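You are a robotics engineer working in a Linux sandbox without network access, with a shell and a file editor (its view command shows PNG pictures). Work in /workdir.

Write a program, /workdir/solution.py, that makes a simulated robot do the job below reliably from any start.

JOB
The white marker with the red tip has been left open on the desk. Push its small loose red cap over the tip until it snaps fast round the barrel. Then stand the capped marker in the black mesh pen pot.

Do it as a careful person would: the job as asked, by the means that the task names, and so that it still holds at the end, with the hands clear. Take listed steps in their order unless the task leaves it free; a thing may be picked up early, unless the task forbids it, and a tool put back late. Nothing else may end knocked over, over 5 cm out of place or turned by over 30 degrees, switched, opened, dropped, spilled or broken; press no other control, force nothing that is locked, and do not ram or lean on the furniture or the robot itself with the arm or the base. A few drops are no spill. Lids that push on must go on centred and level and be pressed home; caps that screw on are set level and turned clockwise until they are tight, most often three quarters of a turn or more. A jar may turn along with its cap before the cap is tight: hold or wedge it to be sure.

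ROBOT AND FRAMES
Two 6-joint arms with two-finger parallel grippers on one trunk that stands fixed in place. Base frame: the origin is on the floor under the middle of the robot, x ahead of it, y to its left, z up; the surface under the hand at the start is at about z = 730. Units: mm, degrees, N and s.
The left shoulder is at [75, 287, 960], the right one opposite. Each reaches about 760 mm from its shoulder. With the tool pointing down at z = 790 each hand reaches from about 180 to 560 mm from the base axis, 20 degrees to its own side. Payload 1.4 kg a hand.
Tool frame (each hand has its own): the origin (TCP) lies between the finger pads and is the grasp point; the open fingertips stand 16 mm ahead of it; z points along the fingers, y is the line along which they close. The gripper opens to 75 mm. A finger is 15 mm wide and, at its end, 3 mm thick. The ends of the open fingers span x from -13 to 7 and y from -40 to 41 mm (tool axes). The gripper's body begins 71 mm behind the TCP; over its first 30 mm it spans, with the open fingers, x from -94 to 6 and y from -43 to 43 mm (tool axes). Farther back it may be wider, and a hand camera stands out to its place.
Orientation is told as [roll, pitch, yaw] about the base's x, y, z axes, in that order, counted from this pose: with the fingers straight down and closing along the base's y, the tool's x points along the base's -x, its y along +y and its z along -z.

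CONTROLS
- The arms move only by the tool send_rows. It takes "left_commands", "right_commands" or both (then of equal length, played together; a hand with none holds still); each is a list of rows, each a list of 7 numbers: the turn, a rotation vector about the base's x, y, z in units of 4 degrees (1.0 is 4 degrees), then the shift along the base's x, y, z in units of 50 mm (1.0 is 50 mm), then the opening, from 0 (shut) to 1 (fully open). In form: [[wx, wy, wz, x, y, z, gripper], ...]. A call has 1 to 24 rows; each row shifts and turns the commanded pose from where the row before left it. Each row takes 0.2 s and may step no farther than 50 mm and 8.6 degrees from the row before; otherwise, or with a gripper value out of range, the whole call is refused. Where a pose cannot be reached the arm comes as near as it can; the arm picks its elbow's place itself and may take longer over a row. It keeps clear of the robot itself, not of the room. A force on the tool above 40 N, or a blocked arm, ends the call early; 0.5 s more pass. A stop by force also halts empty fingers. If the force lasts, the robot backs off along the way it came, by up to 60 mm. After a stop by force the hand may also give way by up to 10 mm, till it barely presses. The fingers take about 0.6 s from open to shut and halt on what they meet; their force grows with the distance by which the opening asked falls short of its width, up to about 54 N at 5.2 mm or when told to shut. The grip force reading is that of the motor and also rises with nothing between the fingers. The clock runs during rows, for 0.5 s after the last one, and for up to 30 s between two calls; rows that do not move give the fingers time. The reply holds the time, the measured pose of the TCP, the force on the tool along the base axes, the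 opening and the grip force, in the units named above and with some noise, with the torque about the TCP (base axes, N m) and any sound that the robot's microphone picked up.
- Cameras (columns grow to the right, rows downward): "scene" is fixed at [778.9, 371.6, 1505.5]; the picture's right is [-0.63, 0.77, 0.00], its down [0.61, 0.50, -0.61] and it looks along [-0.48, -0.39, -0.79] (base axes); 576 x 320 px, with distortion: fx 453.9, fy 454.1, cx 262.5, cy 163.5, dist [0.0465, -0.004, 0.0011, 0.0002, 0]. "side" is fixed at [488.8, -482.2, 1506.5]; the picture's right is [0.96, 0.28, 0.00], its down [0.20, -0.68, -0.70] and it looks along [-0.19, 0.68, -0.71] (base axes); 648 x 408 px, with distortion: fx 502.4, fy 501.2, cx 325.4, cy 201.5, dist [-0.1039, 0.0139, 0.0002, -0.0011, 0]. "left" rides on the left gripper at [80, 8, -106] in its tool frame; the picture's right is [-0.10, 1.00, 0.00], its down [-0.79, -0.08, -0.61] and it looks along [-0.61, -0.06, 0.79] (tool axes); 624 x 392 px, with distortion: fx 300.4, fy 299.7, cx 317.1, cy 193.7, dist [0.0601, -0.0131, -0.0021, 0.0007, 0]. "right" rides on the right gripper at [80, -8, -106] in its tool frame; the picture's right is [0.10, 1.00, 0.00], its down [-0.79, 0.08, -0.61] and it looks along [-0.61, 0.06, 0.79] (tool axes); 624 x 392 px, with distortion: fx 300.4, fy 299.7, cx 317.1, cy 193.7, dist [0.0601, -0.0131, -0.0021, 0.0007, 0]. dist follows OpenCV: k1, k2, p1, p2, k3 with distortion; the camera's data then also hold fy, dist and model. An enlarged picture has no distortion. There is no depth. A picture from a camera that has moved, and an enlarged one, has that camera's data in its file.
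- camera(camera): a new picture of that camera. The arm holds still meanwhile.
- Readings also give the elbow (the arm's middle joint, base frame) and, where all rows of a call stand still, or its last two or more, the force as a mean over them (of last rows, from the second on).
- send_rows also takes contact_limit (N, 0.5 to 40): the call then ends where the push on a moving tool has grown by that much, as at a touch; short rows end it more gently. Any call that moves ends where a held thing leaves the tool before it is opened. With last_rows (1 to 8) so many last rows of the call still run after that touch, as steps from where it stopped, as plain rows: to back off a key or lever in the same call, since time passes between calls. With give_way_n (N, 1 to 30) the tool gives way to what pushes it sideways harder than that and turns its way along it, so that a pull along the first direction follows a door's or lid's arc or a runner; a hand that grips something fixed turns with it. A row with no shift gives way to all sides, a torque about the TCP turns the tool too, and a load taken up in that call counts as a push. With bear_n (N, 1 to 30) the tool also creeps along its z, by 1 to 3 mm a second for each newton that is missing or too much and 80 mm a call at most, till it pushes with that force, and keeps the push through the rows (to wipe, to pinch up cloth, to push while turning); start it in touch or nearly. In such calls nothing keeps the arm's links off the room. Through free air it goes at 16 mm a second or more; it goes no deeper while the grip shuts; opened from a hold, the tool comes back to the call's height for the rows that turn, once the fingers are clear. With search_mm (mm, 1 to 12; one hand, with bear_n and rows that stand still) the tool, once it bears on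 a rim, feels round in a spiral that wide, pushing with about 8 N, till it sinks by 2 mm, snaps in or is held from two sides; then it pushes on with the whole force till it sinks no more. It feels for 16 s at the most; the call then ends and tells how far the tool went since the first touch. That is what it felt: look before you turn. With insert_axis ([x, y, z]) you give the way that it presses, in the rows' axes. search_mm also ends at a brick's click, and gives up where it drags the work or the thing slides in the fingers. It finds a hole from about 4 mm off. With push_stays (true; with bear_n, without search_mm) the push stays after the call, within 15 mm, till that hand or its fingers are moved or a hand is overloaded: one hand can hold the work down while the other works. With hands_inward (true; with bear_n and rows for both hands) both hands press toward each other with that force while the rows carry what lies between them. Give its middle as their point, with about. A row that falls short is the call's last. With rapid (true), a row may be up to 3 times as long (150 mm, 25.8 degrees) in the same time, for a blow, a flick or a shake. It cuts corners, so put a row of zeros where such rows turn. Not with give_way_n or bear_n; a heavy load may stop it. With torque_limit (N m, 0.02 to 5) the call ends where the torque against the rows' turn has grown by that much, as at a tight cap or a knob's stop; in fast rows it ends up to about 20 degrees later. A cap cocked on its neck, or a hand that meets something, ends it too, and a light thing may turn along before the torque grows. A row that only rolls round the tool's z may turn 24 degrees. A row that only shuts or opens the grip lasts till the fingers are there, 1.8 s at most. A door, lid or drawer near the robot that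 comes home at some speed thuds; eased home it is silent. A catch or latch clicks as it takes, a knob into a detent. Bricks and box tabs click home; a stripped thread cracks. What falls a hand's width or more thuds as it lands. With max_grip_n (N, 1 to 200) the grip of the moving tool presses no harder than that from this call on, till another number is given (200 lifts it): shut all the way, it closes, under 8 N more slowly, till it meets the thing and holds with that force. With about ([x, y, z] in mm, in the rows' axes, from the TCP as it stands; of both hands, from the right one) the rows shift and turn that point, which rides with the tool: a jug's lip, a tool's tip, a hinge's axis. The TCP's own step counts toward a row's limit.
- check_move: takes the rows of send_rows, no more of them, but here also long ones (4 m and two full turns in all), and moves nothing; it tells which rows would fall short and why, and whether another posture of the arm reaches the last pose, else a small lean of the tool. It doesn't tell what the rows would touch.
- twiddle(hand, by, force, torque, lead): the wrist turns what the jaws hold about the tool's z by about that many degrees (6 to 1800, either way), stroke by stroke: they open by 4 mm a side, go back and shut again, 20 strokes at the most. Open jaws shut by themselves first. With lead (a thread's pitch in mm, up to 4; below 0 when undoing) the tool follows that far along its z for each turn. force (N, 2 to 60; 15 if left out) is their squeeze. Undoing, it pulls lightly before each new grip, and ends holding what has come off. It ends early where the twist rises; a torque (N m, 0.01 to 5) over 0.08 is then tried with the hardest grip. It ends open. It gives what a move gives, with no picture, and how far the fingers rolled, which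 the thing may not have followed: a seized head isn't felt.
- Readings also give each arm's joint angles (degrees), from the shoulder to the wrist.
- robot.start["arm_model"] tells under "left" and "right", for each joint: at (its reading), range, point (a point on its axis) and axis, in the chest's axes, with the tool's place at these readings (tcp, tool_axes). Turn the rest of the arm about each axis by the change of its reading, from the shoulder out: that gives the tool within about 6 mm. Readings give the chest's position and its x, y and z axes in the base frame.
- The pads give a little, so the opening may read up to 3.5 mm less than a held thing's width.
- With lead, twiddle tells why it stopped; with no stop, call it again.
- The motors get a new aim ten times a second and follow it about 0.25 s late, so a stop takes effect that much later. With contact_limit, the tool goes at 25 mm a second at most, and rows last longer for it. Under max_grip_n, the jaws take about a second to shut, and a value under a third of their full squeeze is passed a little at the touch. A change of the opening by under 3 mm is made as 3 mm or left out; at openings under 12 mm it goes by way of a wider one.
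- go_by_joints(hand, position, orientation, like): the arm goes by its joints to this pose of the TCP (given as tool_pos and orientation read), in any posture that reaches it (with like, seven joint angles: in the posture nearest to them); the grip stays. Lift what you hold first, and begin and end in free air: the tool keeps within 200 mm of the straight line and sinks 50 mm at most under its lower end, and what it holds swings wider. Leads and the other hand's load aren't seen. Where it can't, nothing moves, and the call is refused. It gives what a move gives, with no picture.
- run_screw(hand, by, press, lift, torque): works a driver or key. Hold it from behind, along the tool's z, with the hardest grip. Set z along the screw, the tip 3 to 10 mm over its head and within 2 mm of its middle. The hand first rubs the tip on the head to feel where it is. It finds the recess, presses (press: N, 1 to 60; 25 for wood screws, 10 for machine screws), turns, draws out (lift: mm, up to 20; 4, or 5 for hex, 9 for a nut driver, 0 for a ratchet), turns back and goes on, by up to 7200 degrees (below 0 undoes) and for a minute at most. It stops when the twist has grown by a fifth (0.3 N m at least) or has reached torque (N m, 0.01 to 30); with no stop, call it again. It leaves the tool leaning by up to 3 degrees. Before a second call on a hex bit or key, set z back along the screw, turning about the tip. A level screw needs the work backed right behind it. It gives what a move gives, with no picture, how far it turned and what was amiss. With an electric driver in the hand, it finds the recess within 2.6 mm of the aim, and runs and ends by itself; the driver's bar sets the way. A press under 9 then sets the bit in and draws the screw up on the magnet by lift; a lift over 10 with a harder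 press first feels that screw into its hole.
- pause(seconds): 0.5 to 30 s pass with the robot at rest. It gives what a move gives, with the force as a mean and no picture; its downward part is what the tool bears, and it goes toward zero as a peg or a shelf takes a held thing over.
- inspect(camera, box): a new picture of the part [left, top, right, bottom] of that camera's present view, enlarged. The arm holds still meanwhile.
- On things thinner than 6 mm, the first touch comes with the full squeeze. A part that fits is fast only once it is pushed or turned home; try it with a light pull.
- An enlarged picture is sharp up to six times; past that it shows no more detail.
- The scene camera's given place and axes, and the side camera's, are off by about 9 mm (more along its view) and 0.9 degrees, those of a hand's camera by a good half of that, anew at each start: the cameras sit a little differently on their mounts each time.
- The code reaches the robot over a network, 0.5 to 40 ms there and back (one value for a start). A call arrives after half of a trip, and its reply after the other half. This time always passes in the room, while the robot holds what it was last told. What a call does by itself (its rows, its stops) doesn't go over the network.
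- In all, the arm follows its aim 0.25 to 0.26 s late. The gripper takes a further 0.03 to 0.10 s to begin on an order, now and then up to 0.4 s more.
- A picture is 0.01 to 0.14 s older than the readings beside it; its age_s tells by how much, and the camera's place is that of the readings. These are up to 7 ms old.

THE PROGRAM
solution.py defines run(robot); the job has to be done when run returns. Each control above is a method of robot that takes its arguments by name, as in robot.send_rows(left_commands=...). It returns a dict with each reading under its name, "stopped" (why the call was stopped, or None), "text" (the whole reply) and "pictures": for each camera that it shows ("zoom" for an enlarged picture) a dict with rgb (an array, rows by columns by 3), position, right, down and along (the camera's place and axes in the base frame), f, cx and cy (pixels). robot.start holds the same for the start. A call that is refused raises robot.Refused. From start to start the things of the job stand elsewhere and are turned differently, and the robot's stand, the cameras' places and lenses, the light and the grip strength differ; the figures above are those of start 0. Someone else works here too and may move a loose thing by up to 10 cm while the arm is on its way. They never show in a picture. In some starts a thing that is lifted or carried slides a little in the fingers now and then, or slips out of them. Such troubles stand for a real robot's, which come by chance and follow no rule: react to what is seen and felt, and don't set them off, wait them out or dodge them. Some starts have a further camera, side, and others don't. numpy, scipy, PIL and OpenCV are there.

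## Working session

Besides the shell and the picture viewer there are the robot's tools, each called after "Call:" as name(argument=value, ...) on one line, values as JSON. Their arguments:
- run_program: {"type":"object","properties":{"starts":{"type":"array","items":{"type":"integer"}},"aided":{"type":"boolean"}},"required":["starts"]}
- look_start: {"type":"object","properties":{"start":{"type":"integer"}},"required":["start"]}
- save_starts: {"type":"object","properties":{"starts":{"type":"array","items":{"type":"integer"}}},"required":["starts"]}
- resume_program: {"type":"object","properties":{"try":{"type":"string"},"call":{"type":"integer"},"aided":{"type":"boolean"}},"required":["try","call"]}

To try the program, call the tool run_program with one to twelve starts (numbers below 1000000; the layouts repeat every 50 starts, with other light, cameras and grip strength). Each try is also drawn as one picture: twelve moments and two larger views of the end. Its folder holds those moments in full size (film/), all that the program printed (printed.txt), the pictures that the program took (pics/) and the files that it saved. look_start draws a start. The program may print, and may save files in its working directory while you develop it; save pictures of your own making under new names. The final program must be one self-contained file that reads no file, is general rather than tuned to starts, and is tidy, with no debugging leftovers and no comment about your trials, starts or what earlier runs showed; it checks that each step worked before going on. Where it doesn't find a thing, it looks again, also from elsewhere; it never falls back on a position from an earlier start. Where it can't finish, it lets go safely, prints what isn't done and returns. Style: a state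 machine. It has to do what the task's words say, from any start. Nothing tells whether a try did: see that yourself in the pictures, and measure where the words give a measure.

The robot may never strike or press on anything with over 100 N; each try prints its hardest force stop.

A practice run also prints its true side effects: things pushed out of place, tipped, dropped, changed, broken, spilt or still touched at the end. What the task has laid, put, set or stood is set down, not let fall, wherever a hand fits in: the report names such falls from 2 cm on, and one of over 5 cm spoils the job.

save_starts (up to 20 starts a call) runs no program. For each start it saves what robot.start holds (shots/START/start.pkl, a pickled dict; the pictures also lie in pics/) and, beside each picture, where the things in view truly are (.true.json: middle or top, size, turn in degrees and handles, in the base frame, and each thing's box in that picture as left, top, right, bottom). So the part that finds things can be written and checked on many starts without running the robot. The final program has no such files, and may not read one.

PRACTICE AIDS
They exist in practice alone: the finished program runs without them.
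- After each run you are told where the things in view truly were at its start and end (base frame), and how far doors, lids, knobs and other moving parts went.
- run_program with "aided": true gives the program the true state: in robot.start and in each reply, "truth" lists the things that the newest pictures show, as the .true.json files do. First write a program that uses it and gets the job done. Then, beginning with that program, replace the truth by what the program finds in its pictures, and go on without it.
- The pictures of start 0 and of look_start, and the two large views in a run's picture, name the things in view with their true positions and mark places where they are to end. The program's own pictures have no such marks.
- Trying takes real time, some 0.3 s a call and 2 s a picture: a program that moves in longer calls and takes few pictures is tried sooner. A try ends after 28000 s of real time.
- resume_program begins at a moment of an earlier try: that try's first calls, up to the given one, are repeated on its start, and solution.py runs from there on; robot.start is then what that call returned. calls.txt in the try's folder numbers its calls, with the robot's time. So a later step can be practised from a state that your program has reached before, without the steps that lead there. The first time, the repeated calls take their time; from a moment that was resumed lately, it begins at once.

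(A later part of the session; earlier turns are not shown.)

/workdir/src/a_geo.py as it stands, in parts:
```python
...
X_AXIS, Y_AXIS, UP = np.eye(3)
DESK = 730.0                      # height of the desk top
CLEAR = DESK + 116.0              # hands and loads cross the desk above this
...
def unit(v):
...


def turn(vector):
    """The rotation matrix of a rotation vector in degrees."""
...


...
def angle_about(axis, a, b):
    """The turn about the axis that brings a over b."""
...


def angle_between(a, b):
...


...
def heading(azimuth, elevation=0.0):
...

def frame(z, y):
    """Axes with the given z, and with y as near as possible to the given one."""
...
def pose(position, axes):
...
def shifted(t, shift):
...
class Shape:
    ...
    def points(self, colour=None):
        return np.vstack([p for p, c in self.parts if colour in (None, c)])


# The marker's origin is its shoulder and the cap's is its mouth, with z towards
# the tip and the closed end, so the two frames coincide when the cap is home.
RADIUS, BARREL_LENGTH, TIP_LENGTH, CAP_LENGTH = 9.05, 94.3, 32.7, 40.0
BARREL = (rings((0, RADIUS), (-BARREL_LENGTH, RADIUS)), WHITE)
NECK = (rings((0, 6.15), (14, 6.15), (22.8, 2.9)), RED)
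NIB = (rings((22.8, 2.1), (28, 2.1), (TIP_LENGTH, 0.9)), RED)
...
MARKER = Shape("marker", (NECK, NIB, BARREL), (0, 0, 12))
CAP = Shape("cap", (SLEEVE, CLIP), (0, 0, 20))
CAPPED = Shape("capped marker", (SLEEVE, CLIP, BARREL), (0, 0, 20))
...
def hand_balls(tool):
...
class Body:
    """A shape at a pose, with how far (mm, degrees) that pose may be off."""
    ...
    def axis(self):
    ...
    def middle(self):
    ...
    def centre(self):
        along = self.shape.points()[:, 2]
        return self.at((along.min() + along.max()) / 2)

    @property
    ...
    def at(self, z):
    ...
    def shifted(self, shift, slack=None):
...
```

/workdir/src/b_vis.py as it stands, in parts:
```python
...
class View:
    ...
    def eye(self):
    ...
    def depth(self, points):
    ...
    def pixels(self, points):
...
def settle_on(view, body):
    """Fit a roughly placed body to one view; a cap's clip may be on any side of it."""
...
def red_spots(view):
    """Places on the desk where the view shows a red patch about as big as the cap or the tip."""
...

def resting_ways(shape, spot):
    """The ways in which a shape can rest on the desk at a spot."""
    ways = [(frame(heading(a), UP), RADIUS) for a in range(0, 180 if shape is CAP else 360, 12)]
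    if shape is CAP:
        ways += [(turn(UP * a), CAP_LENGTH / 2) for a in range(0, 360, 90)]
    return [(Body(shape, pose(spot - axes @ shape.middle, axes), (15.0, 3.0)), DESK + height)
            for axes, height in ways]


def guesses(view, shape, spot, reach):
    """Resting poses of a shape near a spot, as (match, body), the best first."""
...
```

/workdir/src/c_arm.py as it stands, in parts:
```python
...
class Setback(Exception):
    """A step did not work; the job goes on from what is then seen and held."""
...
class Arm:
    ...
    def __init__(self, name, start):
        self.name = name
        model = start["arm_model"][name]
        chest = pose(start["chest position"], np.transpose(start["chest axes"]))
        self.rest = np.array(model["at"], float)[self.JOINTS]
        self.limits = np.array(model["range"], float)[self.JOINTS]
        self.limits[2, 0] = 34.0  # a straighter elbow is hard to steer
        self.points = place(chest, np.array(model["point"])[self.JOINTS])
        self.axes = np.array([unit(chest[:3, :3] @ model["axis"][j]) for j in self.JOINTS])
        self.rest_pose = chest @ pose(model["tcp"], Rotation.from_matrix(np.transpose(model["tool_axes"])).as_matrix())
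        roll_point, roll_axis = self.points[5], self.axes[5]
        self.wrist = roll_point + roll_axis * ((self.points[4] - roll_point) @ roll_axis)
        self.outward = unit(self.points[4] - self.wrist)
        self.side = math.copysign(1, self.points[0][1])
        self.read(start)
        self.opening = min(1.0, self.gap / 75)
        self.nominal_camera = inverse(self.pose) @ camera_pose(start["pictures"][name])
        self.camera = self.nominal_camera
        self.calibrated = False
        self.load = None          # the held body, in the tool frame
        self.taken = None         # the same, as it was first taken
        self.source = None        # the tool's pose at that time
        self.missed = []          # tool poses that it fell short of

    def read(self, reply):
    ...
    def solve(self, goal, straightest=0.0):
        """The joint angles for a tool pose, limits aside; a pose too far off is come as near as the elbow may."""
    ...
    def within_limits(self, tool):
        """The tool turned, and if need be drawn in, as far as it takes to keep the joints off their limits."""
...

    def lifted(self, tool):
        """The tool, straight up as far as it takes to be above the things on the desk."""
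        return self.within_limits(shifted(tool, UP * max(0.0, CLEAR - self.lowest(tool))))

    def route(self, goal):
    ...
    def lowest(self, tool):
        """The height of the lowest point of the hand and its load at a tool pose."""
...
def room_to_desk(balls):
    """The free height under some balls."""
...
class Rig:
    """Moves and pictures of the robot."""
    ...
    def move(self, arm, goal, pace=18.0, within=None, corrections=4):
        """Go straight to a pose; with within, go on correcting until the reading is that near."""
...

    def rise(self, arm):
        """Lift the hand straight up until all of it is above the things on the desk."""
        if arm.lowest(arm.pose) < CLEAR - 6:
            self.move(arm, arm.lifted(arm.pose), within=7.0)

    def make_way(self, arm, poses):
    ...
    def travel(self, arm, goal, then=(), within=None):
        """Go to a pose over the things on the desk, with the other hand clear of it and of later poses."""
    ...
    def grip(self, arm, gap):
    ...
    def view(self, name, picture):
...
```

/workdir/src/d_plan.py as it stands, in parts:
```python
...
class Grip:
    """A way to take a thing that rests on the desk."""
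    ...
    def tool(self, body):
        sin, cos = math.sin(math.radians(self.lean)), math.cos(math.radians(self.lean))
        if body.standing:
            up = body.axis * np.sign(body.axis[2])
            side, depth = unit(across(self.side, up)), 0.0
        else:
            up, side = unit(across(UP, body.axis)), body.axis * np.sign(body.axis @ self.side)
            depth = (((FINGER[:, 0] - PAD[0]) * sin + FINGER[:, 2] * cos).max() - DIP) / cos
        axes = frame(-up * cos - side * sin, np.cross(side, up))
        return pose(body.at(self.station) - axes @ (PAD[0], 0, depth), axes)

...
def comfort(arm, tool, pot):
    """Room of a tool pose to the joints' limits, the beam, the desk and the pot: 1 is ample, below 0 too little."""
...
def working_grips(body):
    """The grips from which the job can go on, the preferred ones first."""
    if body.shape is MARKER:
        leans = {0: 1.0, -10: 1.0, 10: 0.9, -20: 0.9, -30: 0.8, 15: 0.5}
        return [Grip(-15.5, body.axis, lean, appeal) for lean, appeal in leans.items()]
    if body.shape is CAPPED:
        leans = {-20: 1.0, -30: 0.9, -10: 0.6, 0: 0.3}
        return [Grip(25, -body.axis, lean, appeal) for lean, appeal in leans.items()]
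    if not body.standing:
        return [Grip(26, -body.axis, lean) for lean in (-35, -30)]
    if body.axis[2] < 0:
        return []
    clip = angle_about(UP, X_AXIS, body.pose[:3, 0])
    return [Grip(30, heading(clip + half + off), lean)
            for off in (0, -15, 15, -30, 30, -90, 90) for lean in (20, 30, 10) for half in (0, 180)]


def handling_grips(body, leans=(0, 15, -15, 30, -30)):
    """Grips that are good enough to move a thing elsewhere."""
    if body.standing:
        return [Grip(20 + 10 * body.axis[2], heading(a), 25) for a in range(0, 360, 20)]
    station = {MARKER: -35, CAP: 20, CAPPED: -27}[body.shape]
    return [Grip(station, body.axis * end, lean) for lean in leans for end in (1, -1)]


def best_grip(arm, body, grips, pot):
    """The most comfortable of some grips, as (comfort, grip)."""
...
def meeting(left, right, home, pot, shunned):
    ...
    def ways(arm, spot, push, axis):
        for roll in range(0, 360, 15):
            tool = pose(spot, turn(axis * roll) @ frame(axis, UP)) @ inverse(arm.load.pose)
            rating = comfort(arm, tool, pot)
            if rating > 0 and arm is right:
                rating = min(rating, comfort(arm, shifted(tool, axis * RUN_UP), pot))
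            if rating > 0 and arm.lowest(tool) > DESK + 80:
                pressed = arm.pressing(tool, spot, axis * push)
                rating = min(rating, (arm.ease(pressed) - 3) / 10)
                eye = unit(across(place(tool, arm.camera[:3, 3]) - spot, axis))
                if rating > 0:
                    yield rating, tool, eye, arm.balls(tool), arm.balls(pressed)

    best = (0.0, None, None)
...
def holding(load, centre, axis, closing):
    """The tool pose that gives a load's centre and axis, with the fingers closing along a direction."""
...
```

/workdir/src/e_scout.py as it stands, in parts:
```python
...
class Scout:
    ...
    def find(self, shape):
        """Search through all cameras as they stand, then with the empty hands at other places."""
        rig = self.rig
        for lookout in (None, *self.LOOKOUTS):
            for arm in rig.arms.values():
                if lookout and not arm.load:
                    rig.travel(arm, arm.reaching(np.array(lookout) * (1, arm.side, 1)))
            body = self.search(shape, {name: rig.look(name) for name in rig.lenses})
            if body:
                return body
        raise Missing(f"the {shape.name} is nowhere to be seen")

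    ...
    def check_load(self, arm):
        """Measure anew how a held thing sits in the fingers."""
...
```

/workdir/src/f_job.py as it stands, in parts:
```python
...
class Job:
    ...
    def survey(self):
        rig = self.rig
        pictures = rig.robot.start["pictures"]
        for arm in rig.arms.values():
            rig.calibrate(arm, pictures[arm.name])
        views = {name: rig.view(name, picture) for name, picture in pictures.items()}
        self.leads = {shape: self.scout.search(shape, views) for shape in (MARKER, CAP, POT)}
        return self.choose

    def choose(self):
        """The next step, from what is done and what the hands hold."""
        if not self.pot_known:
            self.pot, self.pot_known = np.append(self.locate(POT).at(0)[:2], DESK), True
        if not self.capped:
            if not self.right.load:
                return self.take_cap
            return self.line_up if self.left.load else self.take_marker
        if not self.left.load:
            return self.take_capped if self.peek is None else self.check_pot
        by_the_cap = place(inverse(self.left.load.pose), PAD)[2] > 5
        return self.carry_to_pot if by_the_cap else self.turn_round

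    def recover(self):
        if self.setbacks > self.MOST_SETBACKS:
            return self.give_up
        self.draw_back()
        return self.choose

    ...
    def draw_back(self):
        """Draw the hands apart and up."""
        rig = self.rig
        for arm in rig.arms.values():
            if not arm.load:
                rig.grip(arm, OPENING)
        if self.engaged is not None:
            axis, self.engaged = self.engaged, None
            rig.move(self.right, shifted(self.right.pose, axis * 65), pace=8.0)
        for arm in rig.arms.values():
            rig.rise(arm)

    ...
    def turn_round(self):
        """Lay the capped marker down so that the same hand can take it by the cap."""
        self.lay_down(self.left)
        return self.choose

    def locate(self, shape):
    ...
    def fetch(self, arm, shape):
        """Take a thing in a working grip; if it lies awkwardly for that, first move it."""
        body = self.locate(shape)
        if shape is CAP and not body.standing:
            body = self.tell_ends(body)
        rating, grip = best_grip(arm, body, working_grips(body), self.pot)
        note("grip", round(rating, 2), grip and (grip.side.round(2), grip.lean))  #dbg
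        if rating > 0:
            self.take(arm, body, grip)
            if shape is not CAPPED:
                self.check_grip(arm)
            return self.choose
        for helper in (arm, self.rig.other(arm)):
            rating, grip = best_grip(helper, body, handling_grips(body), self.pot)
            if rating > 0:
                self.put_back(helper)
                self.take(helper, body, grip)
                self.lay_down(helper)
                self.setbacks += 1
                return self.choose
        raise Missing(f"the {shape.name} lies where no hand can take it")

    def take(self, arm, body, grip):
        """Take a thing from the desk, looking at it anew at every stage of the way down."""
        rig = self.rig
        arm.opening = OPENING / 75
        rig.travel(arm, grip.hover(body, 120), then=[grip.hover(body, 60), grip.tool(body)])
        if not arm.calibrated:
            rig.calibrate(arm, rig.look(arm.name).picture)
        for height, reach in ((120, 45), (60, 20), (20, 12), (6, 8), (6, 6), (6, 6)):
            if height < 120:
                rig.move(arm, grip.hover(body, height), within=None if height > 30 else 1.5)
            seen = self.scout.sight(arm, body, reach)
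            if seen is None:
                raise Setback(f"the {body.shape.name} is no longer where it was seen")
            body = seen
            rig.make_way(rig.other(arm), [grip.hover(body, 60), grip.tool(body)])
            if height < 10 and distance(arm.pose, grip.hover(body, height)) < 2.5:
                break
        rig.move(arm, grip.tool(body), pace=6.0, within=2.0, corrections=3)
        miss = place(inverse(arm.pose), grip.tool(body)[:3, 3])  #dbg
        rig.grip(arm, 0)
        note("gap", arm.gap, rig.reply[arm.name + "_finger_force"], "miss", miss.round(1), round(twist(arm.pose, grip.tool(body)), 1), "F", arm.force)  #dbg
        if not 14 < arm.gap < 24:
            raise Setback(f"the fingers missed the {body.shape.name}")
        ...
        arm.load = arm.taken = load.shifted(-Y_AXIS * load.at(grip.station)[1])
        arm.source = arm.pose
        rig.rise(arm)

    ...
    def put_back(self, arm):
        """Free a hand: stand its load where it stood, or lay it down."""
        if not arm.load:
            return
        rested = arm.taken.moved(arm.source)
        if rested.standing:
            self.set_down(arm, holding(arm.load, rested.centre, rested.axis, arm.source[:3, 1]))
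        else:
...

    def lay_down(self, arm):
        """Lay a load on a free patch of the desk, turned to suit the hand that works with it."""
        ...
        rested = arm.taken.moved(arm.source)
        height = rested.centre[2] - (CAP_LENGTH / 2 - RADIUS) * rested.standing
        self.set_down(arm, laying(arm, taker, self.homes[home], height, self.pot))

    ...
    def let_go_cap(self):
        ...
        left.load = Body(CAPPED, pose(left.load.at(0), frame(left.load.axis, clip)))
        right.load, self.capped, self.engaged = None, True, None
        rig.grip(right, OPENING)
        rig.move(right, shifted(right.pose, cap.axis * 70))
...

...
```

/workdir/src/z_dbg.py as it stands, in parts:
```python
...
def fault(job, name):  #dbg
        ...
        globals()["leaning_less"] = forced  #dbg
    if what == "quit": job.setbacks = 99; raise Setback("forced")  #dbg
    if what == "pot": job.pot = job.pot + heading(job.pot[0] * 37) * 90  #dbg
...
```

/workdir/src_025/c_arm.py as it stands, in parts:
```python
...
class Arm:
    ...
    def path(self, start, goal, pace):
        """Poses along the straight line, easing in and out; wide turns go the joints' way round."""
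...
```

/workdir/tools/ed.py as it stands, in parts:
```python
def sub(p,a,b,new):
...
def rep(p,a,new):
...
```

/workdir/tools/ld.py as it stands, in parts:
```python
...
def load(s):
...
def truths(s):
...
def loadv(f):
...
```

```bash
cd /workdir && cp -r src src_039 && cat tools/ed.py && cat build.py && cat tools/ld.py && python3 - <<'E'
import pickle
s=pickle.load(open('shots/0/start.pkl','rb')) if __import__('os').path.exists('shots/0/start.pkl') else None
print(s['arm_model']['left']['range'] if s else None)
E
```

```text
def sub(p,a,b,new):
    s=open(p).read(); i=s.index(a); j=s.index(b,i) if b else len(s); open(p,'w').write(s[:i]+new+s[j:])
def rep(p,a,new):
    s=open(p).read(); assert a in s,(p,a); open(p,'w').write(s.replace(a,new))
G,V,A,P,S,J=['/workdir/src/'+n for n in 'a_geo.py b_vis.py c_arm.py d_plan.py e_scout.py f_job.py'.split()]
import sys,glob,re
final='final' in sys.argv
out=''
for f in sorted(glob.glob('/workdir/src/*.py')): out+=open(f).read().rstrip('\n')+'\n\n\n'
if len(sys.argv)>1 and not final: out=out.replace('FAULTS = {}','FAULTS = '+sys.argv[1])
if final:
    out=''.join(l for l in out.splitlines(True) if not l.rstrip().endswith('#dbg'))
    out=re.sub(r'\n{4,}','\n\n\n',out)
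out=out.rstrip('\n')+'\n'
compile(out,'solution.py','exec')
open('/workdir/solution.py','w').write(out); print(len(out.splitlines()),'lines')
import sys,json,pickle,glob,os; sys.path.insert(0,'/workdir/tools'); from mont import mont
for f in sorted(glob.glob('/workdir/src/*.py')): exec(compile(open(f).read(),f,'exec'))
class Rb: pass
def load(s):
    r=Rb(); r.start=pickle.load(open(f'/workdir/shots/{s}/start.pkl','rb')); return r
def truths(s):
    T={}
    for f in glob.glob(f'/workdir/shots/{s}/pics/*.true.json'):
        for t in json.load(open(f))['things']: T[t['name']]=t
    return T
def loadv(f):
    d=pickle.load(open(f,'rb')); pic=dict(d['pic']); pic['rgb']=cv2.imdecode(pic.pop('png'),1)
    v=View(pic,d['camera']); v.fingers=d['fingers']
    SH={s.name:s for s in (MARKER,CAP,CAPPED,POT)}; SH["barrel"]=CAPPED
    return v,[Body(SH[b[0]],b[1],fit=b[2],barrel_fit=b[3]) for b in d['bodies']]
[[-148.0, 173.0], [-88.0, 118.0], [0.0, 0.0], [2.0, 175.0], [-88.0, 88.0], [2.0, 178.0], [-118.0, 118.0]]
```

```bash
cd /workdir && cat > /tmp/e1.py <<'E'
exec(open('/workdir/tools/ed.py').read())
rep(G,'''        return np.vstack([p for p, c in self.parts if colour in (None, c)])
''','''        return np.vstack([p for p, c in self.parts if colour in (None, c)])

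    @property
    def ends(self):
        """Where it begins and ends along its axis."""
        along = self.points()[:, 2]
        return along.min(), along.max()
''')
rep(G,'''        along = self.shape.points()[:, 2]
        return self.at((along.min() + along.max()) / 2)
''','''        return self.at(np.mean(self.shape.ends))
''')
sub(V,'def resting_ways','    return [(Body(shape','''def resting_ways(shape, spot):
    """The ways in which a shape can lie or stand on the desk at a spot, each with the height of its middle."""
    ways = [(frame(heading(a), UP), RADIUS) for a in range(0, 180 if shape is CAP else 360, 12)]
    ways += [(turn(UP * a), shape.middle[2] - shape.ends[0]) for a in range(0, 360, 90)]
''')
E
python3 /tmp/e1.py && cat > tools/t40.py <<'E'
exec(open('/workdir/tools/ld.py').read())
import multiprocessing as mp
note=lambda *a:None
def rec(view,shape,spot):
    gs=guesses(view,shape,spot,20.)
    ranked=[b for m,b in gs if m>0.3]; tried=[]
    for b in ranked:
        if len(tried)<4 and all(angle_between(b.axis,o.axis)>20 for o in tried): tried.append(b)
    up=[b for m,b in gs if b.standing][0]
    rank=[i for i,b in enumerate(tried) if b is up]
    if not rank: tried.append(up)
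    out=[]
    for g in tried:
        g0=g.shifted(0.); b=settle_on(view,g)
        out.append((g0.standing,b.merit,view.depth(b.middle)/view.depth(g0.middle)-1,angle_between(b.axis,UP)-angle_between(g0.axis,UP),b.fit,b.barrel_fit))
    return rank,out
def job(f):
    v,bs=loadv(f)
    if not bs or bs[0].shape is CAP: return None
    r=unit(bs[0].middle-v.eye); spot=v.eye+r*(DESK+14-v.eye[2])/r[2]
    return f,bs[0].shape.name,v.eye[2],rec(v,bs[0].shape,spot)
if __name__=='__main__':
    fs=sorted(glob.glob('/workdir/runs/03[3-9]*/v*_search.pkl'))
    with mp.Pool(2) as p: R=[r for r in p.map(job,fs,8) if r]
    pickle.dump(R,open('/tmp/t40.pkl','wb'))
    print(len(R))
    for f,n,z,(rank,out) in R:
        u=[o for o in out if o[0]][0]; l=max([o for o in out if not o[0]],key=lambda o:o[1])
        if u[1]>0.8 and abs(u[3])<14: print(f[14:],n,round(z),rank,'up',np.round(u[1:],2),'ly',np.round(l[1:],2))
    L=np.array([max([o for o in out if not o[0]],key=lambda o:o[1])[1:] for f,n,z,(rank,out) in R]); print(np.percentile(L,[0,2,10,50,90,98,100],axis=0).round(2))
E
time python3 tools/t40.py
```

```text
137
[[ 0.27 -0.03 -5.87  0.27  0.  ]
 [ 0.67 -0.02 -4.18  0.67  0.  ]
 [ 1.04 -0.01 -2.7   0.82  0.37]
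 [ 1.19  0.   -0.19  0.97  0.65]
 [ 1.26  0.02  1.63  1.    0.85]
 [ 1.3   0.02  7.21  1.    0.96]
 [ 1.31  0.04  8.31  1.    0.99]]
real	0m31.820s
user	0m58.514s
sys	0m1.518s
```

```bash
cd /workdir && cat > tools/t41.py <<'E'
exec(open('/workdir/tools/t40.py').read().split("def job")[0])
def job(f):
    v,bs=loadv(f)
    if bs: return []
    sp=red_spots(v); c=np.array([v.width/2,v.height/2])
    if not sp: return []
    spot=min(sp,key=lambda s:np.linalg.norm(v.pixels(s)-c))
    return [(f,sh.name,v.eye[2],spot,rec(v,sh,spot)) for sh in (MARKER,CAPPED)]
if __name__=='__main__':
    fs=sorted(glob.glob('/workdir/runs/03[3-9]*/v*_search.pkl'))
    with mp.Pool(2) as p: R=sum(p.map(job,fs,4),[])
    print(len(R))
    for f,n,z,spot,(rank,out) in R:
        u=[o for o in out if o[0]][0]; l=max([o for o in out if not o[0]],key=lambda o:o[1],default=(0,0))
        if u[1]>0.65 and abs(u[3])<14: print(f[14:],n,round(z),spot.round(),rank,'up',np.round(u[1:],2),'ly',round(l[1],2))
E
time python3 tools/t41.py
```

```text
272
038_start131/v013_search.pkl capped marker 1446 [359. -81. 744.] [] up [ 0.65 -0.01  1.3   0.65  0.02] ly 0.52
039_start136/v020_search.pkl marker 1330 [380. -14. 744.] [0] up [1.03 0.01 0.77 0.76 0.78] ly 0.5
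039_start136/v021_search.pkl marker 1331 [376. 112. 744.] [0] up [ 0.96 -0.    0.08  0.78  0.5 ] ly 0.47
039_start136/v025_search.pkl marker 945 [470. 304. 744.] [] up [0.73 0.03 0.36 0.49 0.69] ly 0.5
039_start136/v028_search.pkl marker 1331 [373. 114. 744.] [0] up [ 1.17 -0.    0.64  1.    0.48] ly 0.58
039_start136/v029_search.pkl marker 1330 [378. -16. 744.] [0] up [1.29 0.01 0.98 0.98 0.88] ly 0.67
039_start136/v034_search.pkl marker 945 [466. 334. 744.] [0] up [ 1.18 -0.01  1.25  0.91  0.77] ly 0.49
039_start136/v036_search.pkl marker 1330 [378. -16. 744.] [0] up [1.28 0.01 0.95 0.98 0.86] ly 0.65
039_start136/v037_search.pkl marker 1331 [373. 114. 744.] [0] up [ 1.18 -0.    0.56  1.    0.52] ly 0.59
039_start136/v042_search.pkl marker 1082 [566. -13. 744.] [0] up [ 1.24 -0.    3.11  1.    0.7 ] ly 0.49
039_start136/v044_search.pkl marker 1330 [378. -16. 744.] [0] up [1.27 0.01 0.94 0.98 0.84] ly 0.65
039_start136/v045_search.pkl marker 1331 [373. 114. 744.] [0] up [ 1.16 -0.    0.52  1.    0.45] ly 0.58
039_start136/v048_search.pkl marker 1116 [617.  -1. 744.] [0] up [ 1.21 -0.    2.75  0.95  0.75] ly 0.52
039_start136/v051_search.pkl marker 945 [466. 333. 744.] [0] up [ 1.19 -0.01  1.24  0.9   0.83] ly 0.44
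039_start136/v052_search.pkl marker 1330 [377. -16. 744.] [0] up [1.25 0.01 0.97 0.98 0.77] ly 0.71
039_start136/v053_search.pkl marker 1331 [373. 114. 744.] [0] up [ 1.2  -0.    0.43  1.    0.57] ly 0.58
039_start136/v055_search.pkl marker 1116 [618.   1. 744.] [0] up [ 1.21 -0.    2.75  0.94  0.8 ] ly 0.54
039_start136/v058_search.pkl marker 945 [466. 332. 744.] [0] up [ 1.19 -0.01  1.23  0.9   0.83] ly 0.47
039_start136/v060_search.pkl marker 1330 [377. -16. 744.] [0] up [1.29 0.01 0.98 0.98 0.88] ly 0.69
039_start136/v061_search.pkl marker 1331 [373. 114. 744.] [0] up [ 1.17 -0.    0.63  1.    0.49] ly 0.57
039_start136/v066_search.pkl marker 946 [466. 332. 744.] [0] up [ 1.21 -0.01  1.21  0.9   0.89] ly 0.49
039_start136/v068_search.pkl marker 1330 [378. -16. 744.] [0] up [1.27 0.01 0.96 0.98 0.84] ly 0.68
039_start136/v069_search.pkl marker 1331 [373. 114. 744.] [0] up [ 1.19 -0.    0.45  1.    0.53] ly 0.57
039_start136/v074_search.pkl marker 1079 [567. -15. 744.] [0] up [ 1.22 -0.01  3.13  0.96  0.73] ly 0.51
039_start136/v075_search.pkl marker 946 [465. 332. 744.] [0] up [ 1.2  -0.01  1.19  0.9   0.85] ly 0.51
039_start136/v076_search.pkl marker 1330 [378. -16. 744.] [0] up [1.27 0.01 0.9  0.98 0.84] ly 0.67
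039_start136/v077_search.pkl marker 1331 [373. 114. 744.] [0] up [ 1.19 -0.    0.46  1.    0.53] ly 0.58
039_start136/v079_search.pkl marker 1116 [617.   1. 744.] [0] up [ 1.2  -0.    2.79  0.94  0.76] ly 0.5
039_start136/v082_search.pkl marker 946 [466. 331. 744.] [0] up [ 1.21 -0.01  1.28  0.91  0.86] ly 0.34
039_start136/v084_search.pkl marker 1330 [377. -16. 744.] [0] up [1.26 0.01 1.   0.98 0.81] ly 0.44
039_start136/v085_search.pkl marker 1331 [373. 114. 744.] [0] up [ 1.18 -0.    0.51  1.    0.5 ] ly 0.57
039_start136/v089_search.pkl marker 1116 [618.   0. 744.] [0] up [ 1.2  -0.01  2.74  0.94  0.74] ly 0.48
039_start136/v090_search.pkl marker 946 [466. 330. 744.] [0] up [ 1.21 -0.    1.28  0.92  0.82] ly 0.53
039_start136/v092_search.pkl marker 1330 [377. -16. 744.] [0] up [1.29 0.01 0.98 0.98 0.88] ly 0.71
039_start136/v093_search.pkl marker 1331 [373. 114. 744.] [0] up [ 1.18 -0.    0.61  1.    0.52] ly 0.58
039_start136/v098_search.pkl marker 946 [466. 330. 744.] [0] up [ 1.19 -0.    1.28  0.9   0.82] ly 0.45
039_start136/v100_search.pkl marker 1330 [378. -16. 744.] [0] up [1.28 0.01 0.95 0.98 0.86] ly 0.66
039_start136/v101_search.pkl marker 1331 [373. 114. 744.] [0] up [ 1.18 -0.    0.46  1.    0.52] ly 0.59
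039_start136/v106_search.pkl marker 1079 [567. -15. 744.] [0] up [ 1.2  -0.01  3.22  0.96  0.68] ly 0.57
039_start136/v107_search.pkl marker 946 [465. 332. 744.] [0] up [ 1.19 -0.01  1.24  0.9   0.82] ly 0.44
039_start136/v108_search.pkl marker 1330 [378. -16. 744.] [0] up [1.28 0.01 0.96 0.98 0.86] ly 0.62
039_start136/v109_search.pkl marker 1331 [373. 114. 744.] [0] up [ 1.16 -0.    0.4   1.    0.47] ly 0.57
039_start136/v110_search.pkl marker 1116 [619.   1. 744.] [0] up [ 1.2  -0.    2.82  0.94  0.76] ly 0.55
039_start136/v114_search.pkl marker 946 [466. 332. 744.] [0] up [ 1.21 -0.01  1.25  0.91  0.86] ly 0.45
real	1m17.565s
user	2m29.789s
sys	0m1.318s
```

```bash
cd /workdir && cat > /tmp/e2.py <<'E'
exec(open('/workdir/tools/ed.py').read())
rep(P,'''    """The grips from which the job can go on, the preferred ones first."""
    if body.shape is MARKER:
''','''    """The grips from which the job can go on, the preferred ones first."""
    if body.standing:
        if body.shape is not CAP or body.axis[2] < 0:
            return []
        clip = angle_about(UP, X_AXIS, body.pose[:3, 0])
        return [Grip(30, heading(clip + half + off), lean)
                for off in (0, -15, 15, -30, 30, -90, 90) for lean in (20, 30, 10) for half in (0, 180)]
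    if body.shape is MARKER:
''')
sub(P,'''    if not body.standing:
        return [Grip(26''','''def handling_grips''','''    return [Grip(26, -body.axis, lean) for lean in (-35, -30)]


''')
sub(P,'''    if body.standing:
        return [Grip(20 + 10''','''    station = {MARKER''','''    if body.standing and body.shape is CAP:
        return [Grip(20 + 10 * body.axis[2], heading(a), 25) for a in range(0, 360, 20)]
    if body.standing:
        leans = {-52: 1.0, 52: 0.7, -35: 0.5, 35: 0.4}
        return [Grip(-15, heading(a), lean, appeal) for lean, appeal in leans.items() for a in range(0, 360, 15)]
''')
rep(A,'''        self.source = None        # the tool's pose at that time
''','''        self.source = None        # the tool's pose at that time
        self.ready = False        # whether the job can go on from this grip
''')
sub(J,'''        if not self.capped:
            if not self.right.load:''','''    def recover''','''        if any(arm.load and not arm.ready for arm in self.rig.arms.values()):
            return self.turn_round
        if not self.capped:
            if not self.right.load:
                return self.take_cap
            return self.line_up if self.left.load else self.take_marker
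        if self.left.load:
            return self.carry_to_pot
        return self.take_capped if self.peek is None else self.check_pot

''')
sub(J,'''        """Lay the capped marker down so''','''        return self.choose''','''        """Lay a load down so that it can be taken in a working grip."""
        for arm in self.rig.arms.values():
            if arm.load and not arm.ready:
                self.lay_down(arm)
''')
rep(J,'''        if rating > 0:
            self.take(arm, body, grip)
''','''        if rating > 0:
            self.take(arm, body, grip, ready=True)
''')
rep(J,'''                self.take(helper, body, grip)
                self.lay_down(helper)
                self.setbacks += 1
''','''                self.take(helper, body, grip, ready=False)
                self.setbacks += 1
''')
rep(J,'def take(self, arm, body, grip):','def take(self, arm, body, grip, ready):')
rep(J,'''        arm.source = arm.pose
''','''        arm.source, arm.ready = arm.pose, ready
''')
rep(J,'''        """Free a hand: stand its load where it stood, or lay it down."""''','''        """Free a hand: stand a cap where it stood, and lay anything else down."""''')
rep(J,'''        if rested.standing:
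            self.set_down''','''        if rested.standing and rested.shape is CAP:
            self.set_down''')
rep(J,'''        height = rested.centre[2] - (CAP_LENGTH / 2 - RADIUS) * rested.standing
''','''        height = rested.centre[2] - (np.ptp(rested.shape.ends) / 2 - RADIUS) * rested.standing
''')
rep(J,'''        right.load, self.capped, self.engaged = None, True, None
''','''        left.ready, right.load, self.capped, self.engaged = False, None, True, None
''')
E
python3 /tmp/e2.py && sed -n 40,70p src/d_plan.py && cat > tools/t42.py <<'E'
exec(open('/workdir/tools/ld.py').read())
note=lambda *a:None
import time
for s in (0,7,13,22,36,41):
    r=load(s); T=truths(s); rig=Rig(r)
    pot=np.append(T['pen pot']['centre'][:2],DESK) if 'centre' in T['pen pot'] else np.append(T['pen pot']['middle'][:2],DESK)
    m=np.array(T['marker'].get('centre') or T['marker']['middle'],float)
    print(s,m,pot)
    for d in ((0,0),(60,30),(-40,-30),(100,0),(50,100),(50,-100)):
        for shape in (MARKER,):
            body=Body(shape,pose((m[0]+d[0],m[1]+d[1],DESK+BARREL_LENGTH),np.eye(3)))
            out=[]
            for arm in (rig.left,rig.right):
                t=time.time(); rating,grip=best_grip(arm,body,handling_grips(body),pot)
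                out.append(f"{arm.name} {rating:.2f} side {angle_about(UP,X_AXIS,grip.side):.0f} lean {grip.lean} desk {room_to_desk(hand_balls(grip.tool(body))):.0f} {arm.solve(grip.tool(body)).round()}")
            print('  ',d,*out)
E
python3 tools/t42.py
```

```text
    hand, links = hand_balls(tool), arm.link_balls(tool)
    rooms = [1.0, (ease - 5) / 15, room_to_beam(hand) / 25, (room_to_desk(links) - 50) / 25]
    if pot is not None:
        rooms.append((room_to_pot(np.vstack([hand, links]), pot) - 10) / 30)
    return min(rooms) - sum(distance(tool, other) < 70 and twist(tool, other) < 8 for other in arm.missed)


def working_grips(body):
    """The grips from which the job can go on, the preferred ones first."""
    if body.standing:
        if body.shape is not CAP or body.axis[2] < 0:
            return []
        clip = angle_about(UP, X_AXIS, body.pose[:3, 0])
        return [Grip(30, heading(clip + half + off), lean)
                for off in (0, -15, 15, -30, 30, -90, 90) for lean in (20, 30, 10) for half in (0, 180)]
    if body.shape is MARKER:
        leans = {0: 1.0, -10: 1.0, 10: 0.9, -20: 0.9, -30: 0.8, 15: 0.5}
        return [Grip(-15.5, body.axis, lean, appeal) for lean, appeal in leans.items()]
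    if body.shape is CAPPED:
        leans = {-20: 1.0, -30: 0.9, -10: 0.6, 0: 0.3}
        return [Grip(25, -body.axis, lean, appeal) for lean, appeal in leans.items()]
    return [Grip(26, -body.axis, lean) for lean in (-35, -30)]


def handling_grips(body, leans=(0, 15, -15, 30, -30)):
    """Grips that are good enough to move a thing elsewhere."""
    if body.standing and body.shape is CAP:
        return [Grip(20 + 10 * body.axis[2], heading(a), 25) for a in range(0, 360, 20)]
    if body.standing:
        leans = {-52: 1.0, 52: 0.7, -35: 0.5, 35: 0.4}
        return [Grip(-15, heading(a), lean, appeal) for lean, appeal in leans.items() for a in range(0, 360, 15)]
0 [317.  29. 739.] [565. 198. 730.]
   (0, 0) left 1.00 side -120 lean -52 desk 50 [ 22.  46. 107.  37.  39.  77.] right 1.00 side 120 lean -52 desk 50 [ 30.  48. 103.  29.  38.  90.]
   (60, 30) left 1.00 side 30 lean -52 desk 50 [ 61.  45. 109.  27. 142. -89.] right 1.00 side 120 lean -52 desk 50 [29. 59. 79. 43. 38. 89.]
   (-40, -30) left 1.00 side -120 lean -52 desk 50 [ 29.  41. 117.  23.  38.  89.] right 1.00 side 120 lean -52 desk 50 [ 29.  41. 117.  23.  38.  88.]
   (100, 0) left 1.00 side 30 lean -52 desk 50 [ 58.  51.  96.  30. 142. -94.] right 1.00 side -30 lean -52 desk 50 [ 62.  62.  74.  46. 142. -87.]
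   (50, 100) left 1.00 side 30 lean -52 desk 50 [ 56.  36. 129.   9. 142. -97.] right 1.00 side -15 lean -52 desk 50 [ 72.  67.  63.  46. 142. -95.]
   (50, -100) left 1.00 side -120 lean -52 desk 50 [31. 58. 81. 39. 38. 92.] right 1.00 side 105 lean -52 desk 50 [ 12.  44. 111.  28.  38.  86.]
7 [366. -21. 739.] [614.  88. 730.]
   (0, 0) left 1.00 side 30 lean -52 desk 50 [ 67.  58.  83.  49. 141. -79.] right 1.00 side 120 lean -52 desk 50 [20. 54. 90. 48. 39. 75.]
   (60, 30) left 1.00 side 30 lean -52 desk 50 [ 58.  55.  88.  35. 142. -93.] right 1.00 side -30 lean -52 desk 50 [ 59.  58.  81.  40. 142. -91.]
   (-40, -30) left 1.00 side -120 lean -52 desk 50 [32. 50. 98. 29. 38. 93.] right 1.00 side 105 lean -52 desk 50 [ 18.  39. 123.  15.  38.  94.]
   (100, 0) left 1.00 side 30 lean -52 desk 50 [ 56.  64.  70.  41. 142. -96.] right 1.00 side 105 lean -52 desk 50 [16. 61. 76. 42. 38. 91.]
   (50, 100) left 1.00 side 45 lean -52 desk 50 [ 54.  54.  90.  47. 141. -76.] right 0.70 side 165 lean 52 desk 55 [ 58.  51.  78.  30. 139.  63.]
   (50, -100) left 0.70 side 75 lean 52 desk 55 [ 40.  54.  74.  24.  44. -53.] right 1.00 side 90 lean -52 desk 50 [  3.  43. 114.  19.  38.  96.]
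13 [316. -21. 739.] [640.  47. 730.]
   (0, 0) left 1.00 side -120 lean -52 desk 50 [ 29.  47. 104.  30.  38.  88.] right 1.00 side 120 lean -52 desk 50 [ 23.  46. 107.  36.  39.  79.]
   (60, 30) left 1.00 side 30 lean -52 desk 50 [ 64.  53.  93.  40. 142. -83.] right 1.00 side 120 lean -52 desk 50 [24. 57. 84. 47. 38. 80.]
   (-40, -30) left 1.00 side -135 lean -52 desk 50 [36. 53. 92. 46. 39. 76.] right 1.00 side 120 lean -52 desk 50 [ 21.  41. 120.  31.  39.  75.]
   (100, 0) left 1.00 side 30 lean -52 desk 50 [ 61.  60.  78.  44. 142. -88.] right 1.00 side 105 lean -52 desk 50 [18. 52. 95. 30. 38. 94.]
   (50, 100) left 1.00 side 30 lean -52 desk 50 [ 61.  42. 116.  23. 142. -89.] right 1.00 side 120 lean -52 desk 50 [32. 59. 80. 38. 38. 94.]
   (50, -100) left 1.00 side 15 lean -52 desk 50 [ 72.  65.  67.  44. 142. -96.] right 1.00 side 90 lean -52 desk 50 [  4.  37. 128.  10.  38.  96.]
22 [366. -21. 739.] [486. 174. 730.]
   (0, 0) left 1.00 side 30 lean -52 desk 50 [ 67.  58.  83.  49. 141. -79.] right 1.00 side 120 lean -52 desk 50 [20. 54. 90. 48. 39. 75.]
   (60, 30) left 1.00 side 30 lean -52 desk 50 [ 58.  55.  88.  35. 142. -93.] right 1.00 side -30 lean -52 desk 50 [ 59.  58.  81.  40. 142. -91.]
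   (-40, -30) left 1.00 side -120 lean -52 desk 50 [32. 50. 98. 29. 38. 93.] right 1.00 side 105 lean -52 desk 50 [ 18.  39. 123.  15.  38.  94.]
   (100, 0) left 1.00 side 30 lean -52 desk 50 [ 56.  64.  70.  41. 142. -96.] right 1.00 side 105 lean -52 desk 50 [16. 61. 76. 42. 38. 91.]
   (50, 100) left 1.00 side 45 lean -52 desk 50 [ 54.  54.  90.  47. 141. -76.] right 0.70 side 165 lean 52 desk 55 [ 58.  51.  78.  30. 139.  63.]
   (50, -100) left 0.70 side 75 lean 52 desk 55 [ 40.  54.  74.  24.  44. -53.] right 1.00 side 90 lean -52 desk 50 [  3.  43. 114.  19.  38.  96.]
36 [417.  29. 739.] [640. 238. 730.]
   (0, 0) left 1.00 side 30 lean -52 desk 50 [ 58.  51.  96.  30. 142. -94.] right 1.00 side -30 lean -52 desk 50 [ 62.  62.  74.  46. 142. -87.]
   (60, 30) left 0.91 side 45 lean -52 desk 50 [ 49.  63.  71.  51. 142. -83.] right 0.70 side 165 lean 52 desk 55 [ 51.  54.  74.  24. 136.  54.]
   (-40, -30) left 1.00 side 30 lean -52 desk 50 [ 65.  54.  89.  42. 142. -83.] right 1.00 side 120 lean -52 desk 50 [22. 57. 85. 48. 39. 78.]
   (100, 0) left 0.70 side 90 lean 52 desk 55 [ 20.  52.  77.  27.  42. -59.] right 0.70 side 165 lean 52 desk 55 [ 45.  54.  74.  19. 133.  47.]
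   (50, 100) left 1.00 side 45 lean -52 desk 50 [ 44.  51.  97.  31. 142. -92.] right 0.70 side 180 lean 52 desk 55 [ 55.  59.  66.  19. 130.  41.]
   (50, -100) left 0.70 side 90 lean 52 desk 55 [ 33.  50.  82.  12.  49. -43.] right 1.00 side -45 lean -52 desk 50 [ 49.  60.  78.  47. 142. -83.]
41 [366. -21. 739.] [477.  80. 730.]
   (0, 0) left 1.00 side 30 lean -52 desk 50 [ 67.  58.  83.  49. 141. -79.] right 1.00 side 120 lean -52 desk 50 [20. 54. 90. 48. 39. 74.]
   (60, 30) left 1.00 side 30 lean -52 desk 50 [ 58.  55.  88.  35. 142. -93.] right 0.88 side 105 lean -52 desk 50 [ 21.  54.  90.  28.  38. 100.]
   (-40, -30) left 0.70 side 75 lean 52 desk 55 [ 40.  33. 113.   5.  45. -52.] right 1.00 side 105 lean -52 desk 50 [ 18.  39. 123.  15.  38.  94.]
   (100, 0) left 1.00 side 30 lean -52 desk 50 [ 56.  64.  70.  41. 142. -96.] right 1.00 side 105 lean -52 desk 50 [16. 61. 75. 43. 38. 91.]
   (50, 100) left 0.24 side 30 lean -52 desk 50 [  54.   44.  111.   17.  142. -100.] right 0.28 side -15 lean -52 desk 50 [  64.   58.   81.   27.  141. -107.]
   (50, -100) left 0.70 side 105 lean 52 desk 55 [ 44.  44.  97.  -9.  66. -20.] right 1.00 side 90 lean -52 desk 50 [  3.  43. 114.  19.  38.  96.]
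```

```bash
cd /workdir && cat > /tmp/e3.py <<'E'
exec(open('/workdir/tools/ed.py').read())
rep(A,'''    def lifted(self, tool):
        """The tool, straight up as far as it takes to be above the things on the desk."""
        return self.within_limits(shifted(tool, UP * max(0.0, CLEAR - self.lowest(tool))))
''','''    def lifted(self, tool, level=CLEAR):
        """The tool, straight up as far as it takes to be above the things on the desk."""
        return self.within_limits(shifted(tool, UP * max(0.0, level - self.lowest(tool))))
''')
rep(A,'''    def rise(self, arm):
        """Lift the hand straight up until all of it is above the things on the desk."""
        if arm.lowest(arm.pose) < CLEAR - 6:
            self.move(arm, arm.lifted(arm.pose), within=7.0)
''','''    def rise(self, arm, level=CLEAR):
        """Lift the hand straight up until all of it is above the things on the desk."""
        if arm.lowest(arm.pose) < level - 6:
            self.move(arm, arm.lifted(arm.pose, level), within=7.0)
''')
rep(J,'''        """Draw the hands apart and up."""''','''        """Draw the hands apart and up; an empty one far enough to clear a marker that stands on its end."""''')
rep(J,'''        for arm in rig.arms.values():
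            rig.rise(arm)
''','''        for arm in rig.arms.values():
            rig.rise(arm, CLEAR if arm.load else CLEAR + 40)
''')
rep('/workdir/src/z_dbg.py','''    if what == "quit"''','''    if what == "stand":  #dbg
        rig, arm = job.rig, job.left  #dbg
        body = job.locate(CAPPED if job.capped else MARKER)  #dbg
        grip = best_grip(arm, body, [Grip(-12, body.axis * e, l) for e, l in ((-1, -32), (1, 32), (1, 22), (-1, -22))], job.pot)[1]  #dbg
        job.take(arm, body, grip, False); job.scout.check_load(arm)  #dbg
        spot = np.append(job.homes[MARKER].centre[:2] + (40, 0), DESK + np.ptp(body.shape.ends) / 2)  #dbg
        tool = max((holding(arm.load, spot, UP, heading(a)) for a in range(0, 360, 10)), key=lambda t: min(comfort(arm, t, job.pot), comfort(arm, shifted(t, UP * 120), job.pot)) - abs(arm.solve(t)[4] - 90) / 500)  #dbg
        rig.travel(arm, shifted(tool, UP * 50)); rig.move(arm, shifted(tool, UP * 12), within=2.5); rig.move(arm, shifted(tool, -UP * 9), pace=4.0)  #dbg
        arm.load = None; rig.grip(arm, 24); rig.grip(arm, 45); rig.move(arm, shifted(arm.pose, UP * 75), pace=6.0); raise Setback("stood")  #dbg
    if what == "quit"''')
E
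python3 /tmp/e3.py && python3 build.py "{('take_marker',1):'stand',('take_capped',1):'stand'}"
```

```text
1760 lines
```

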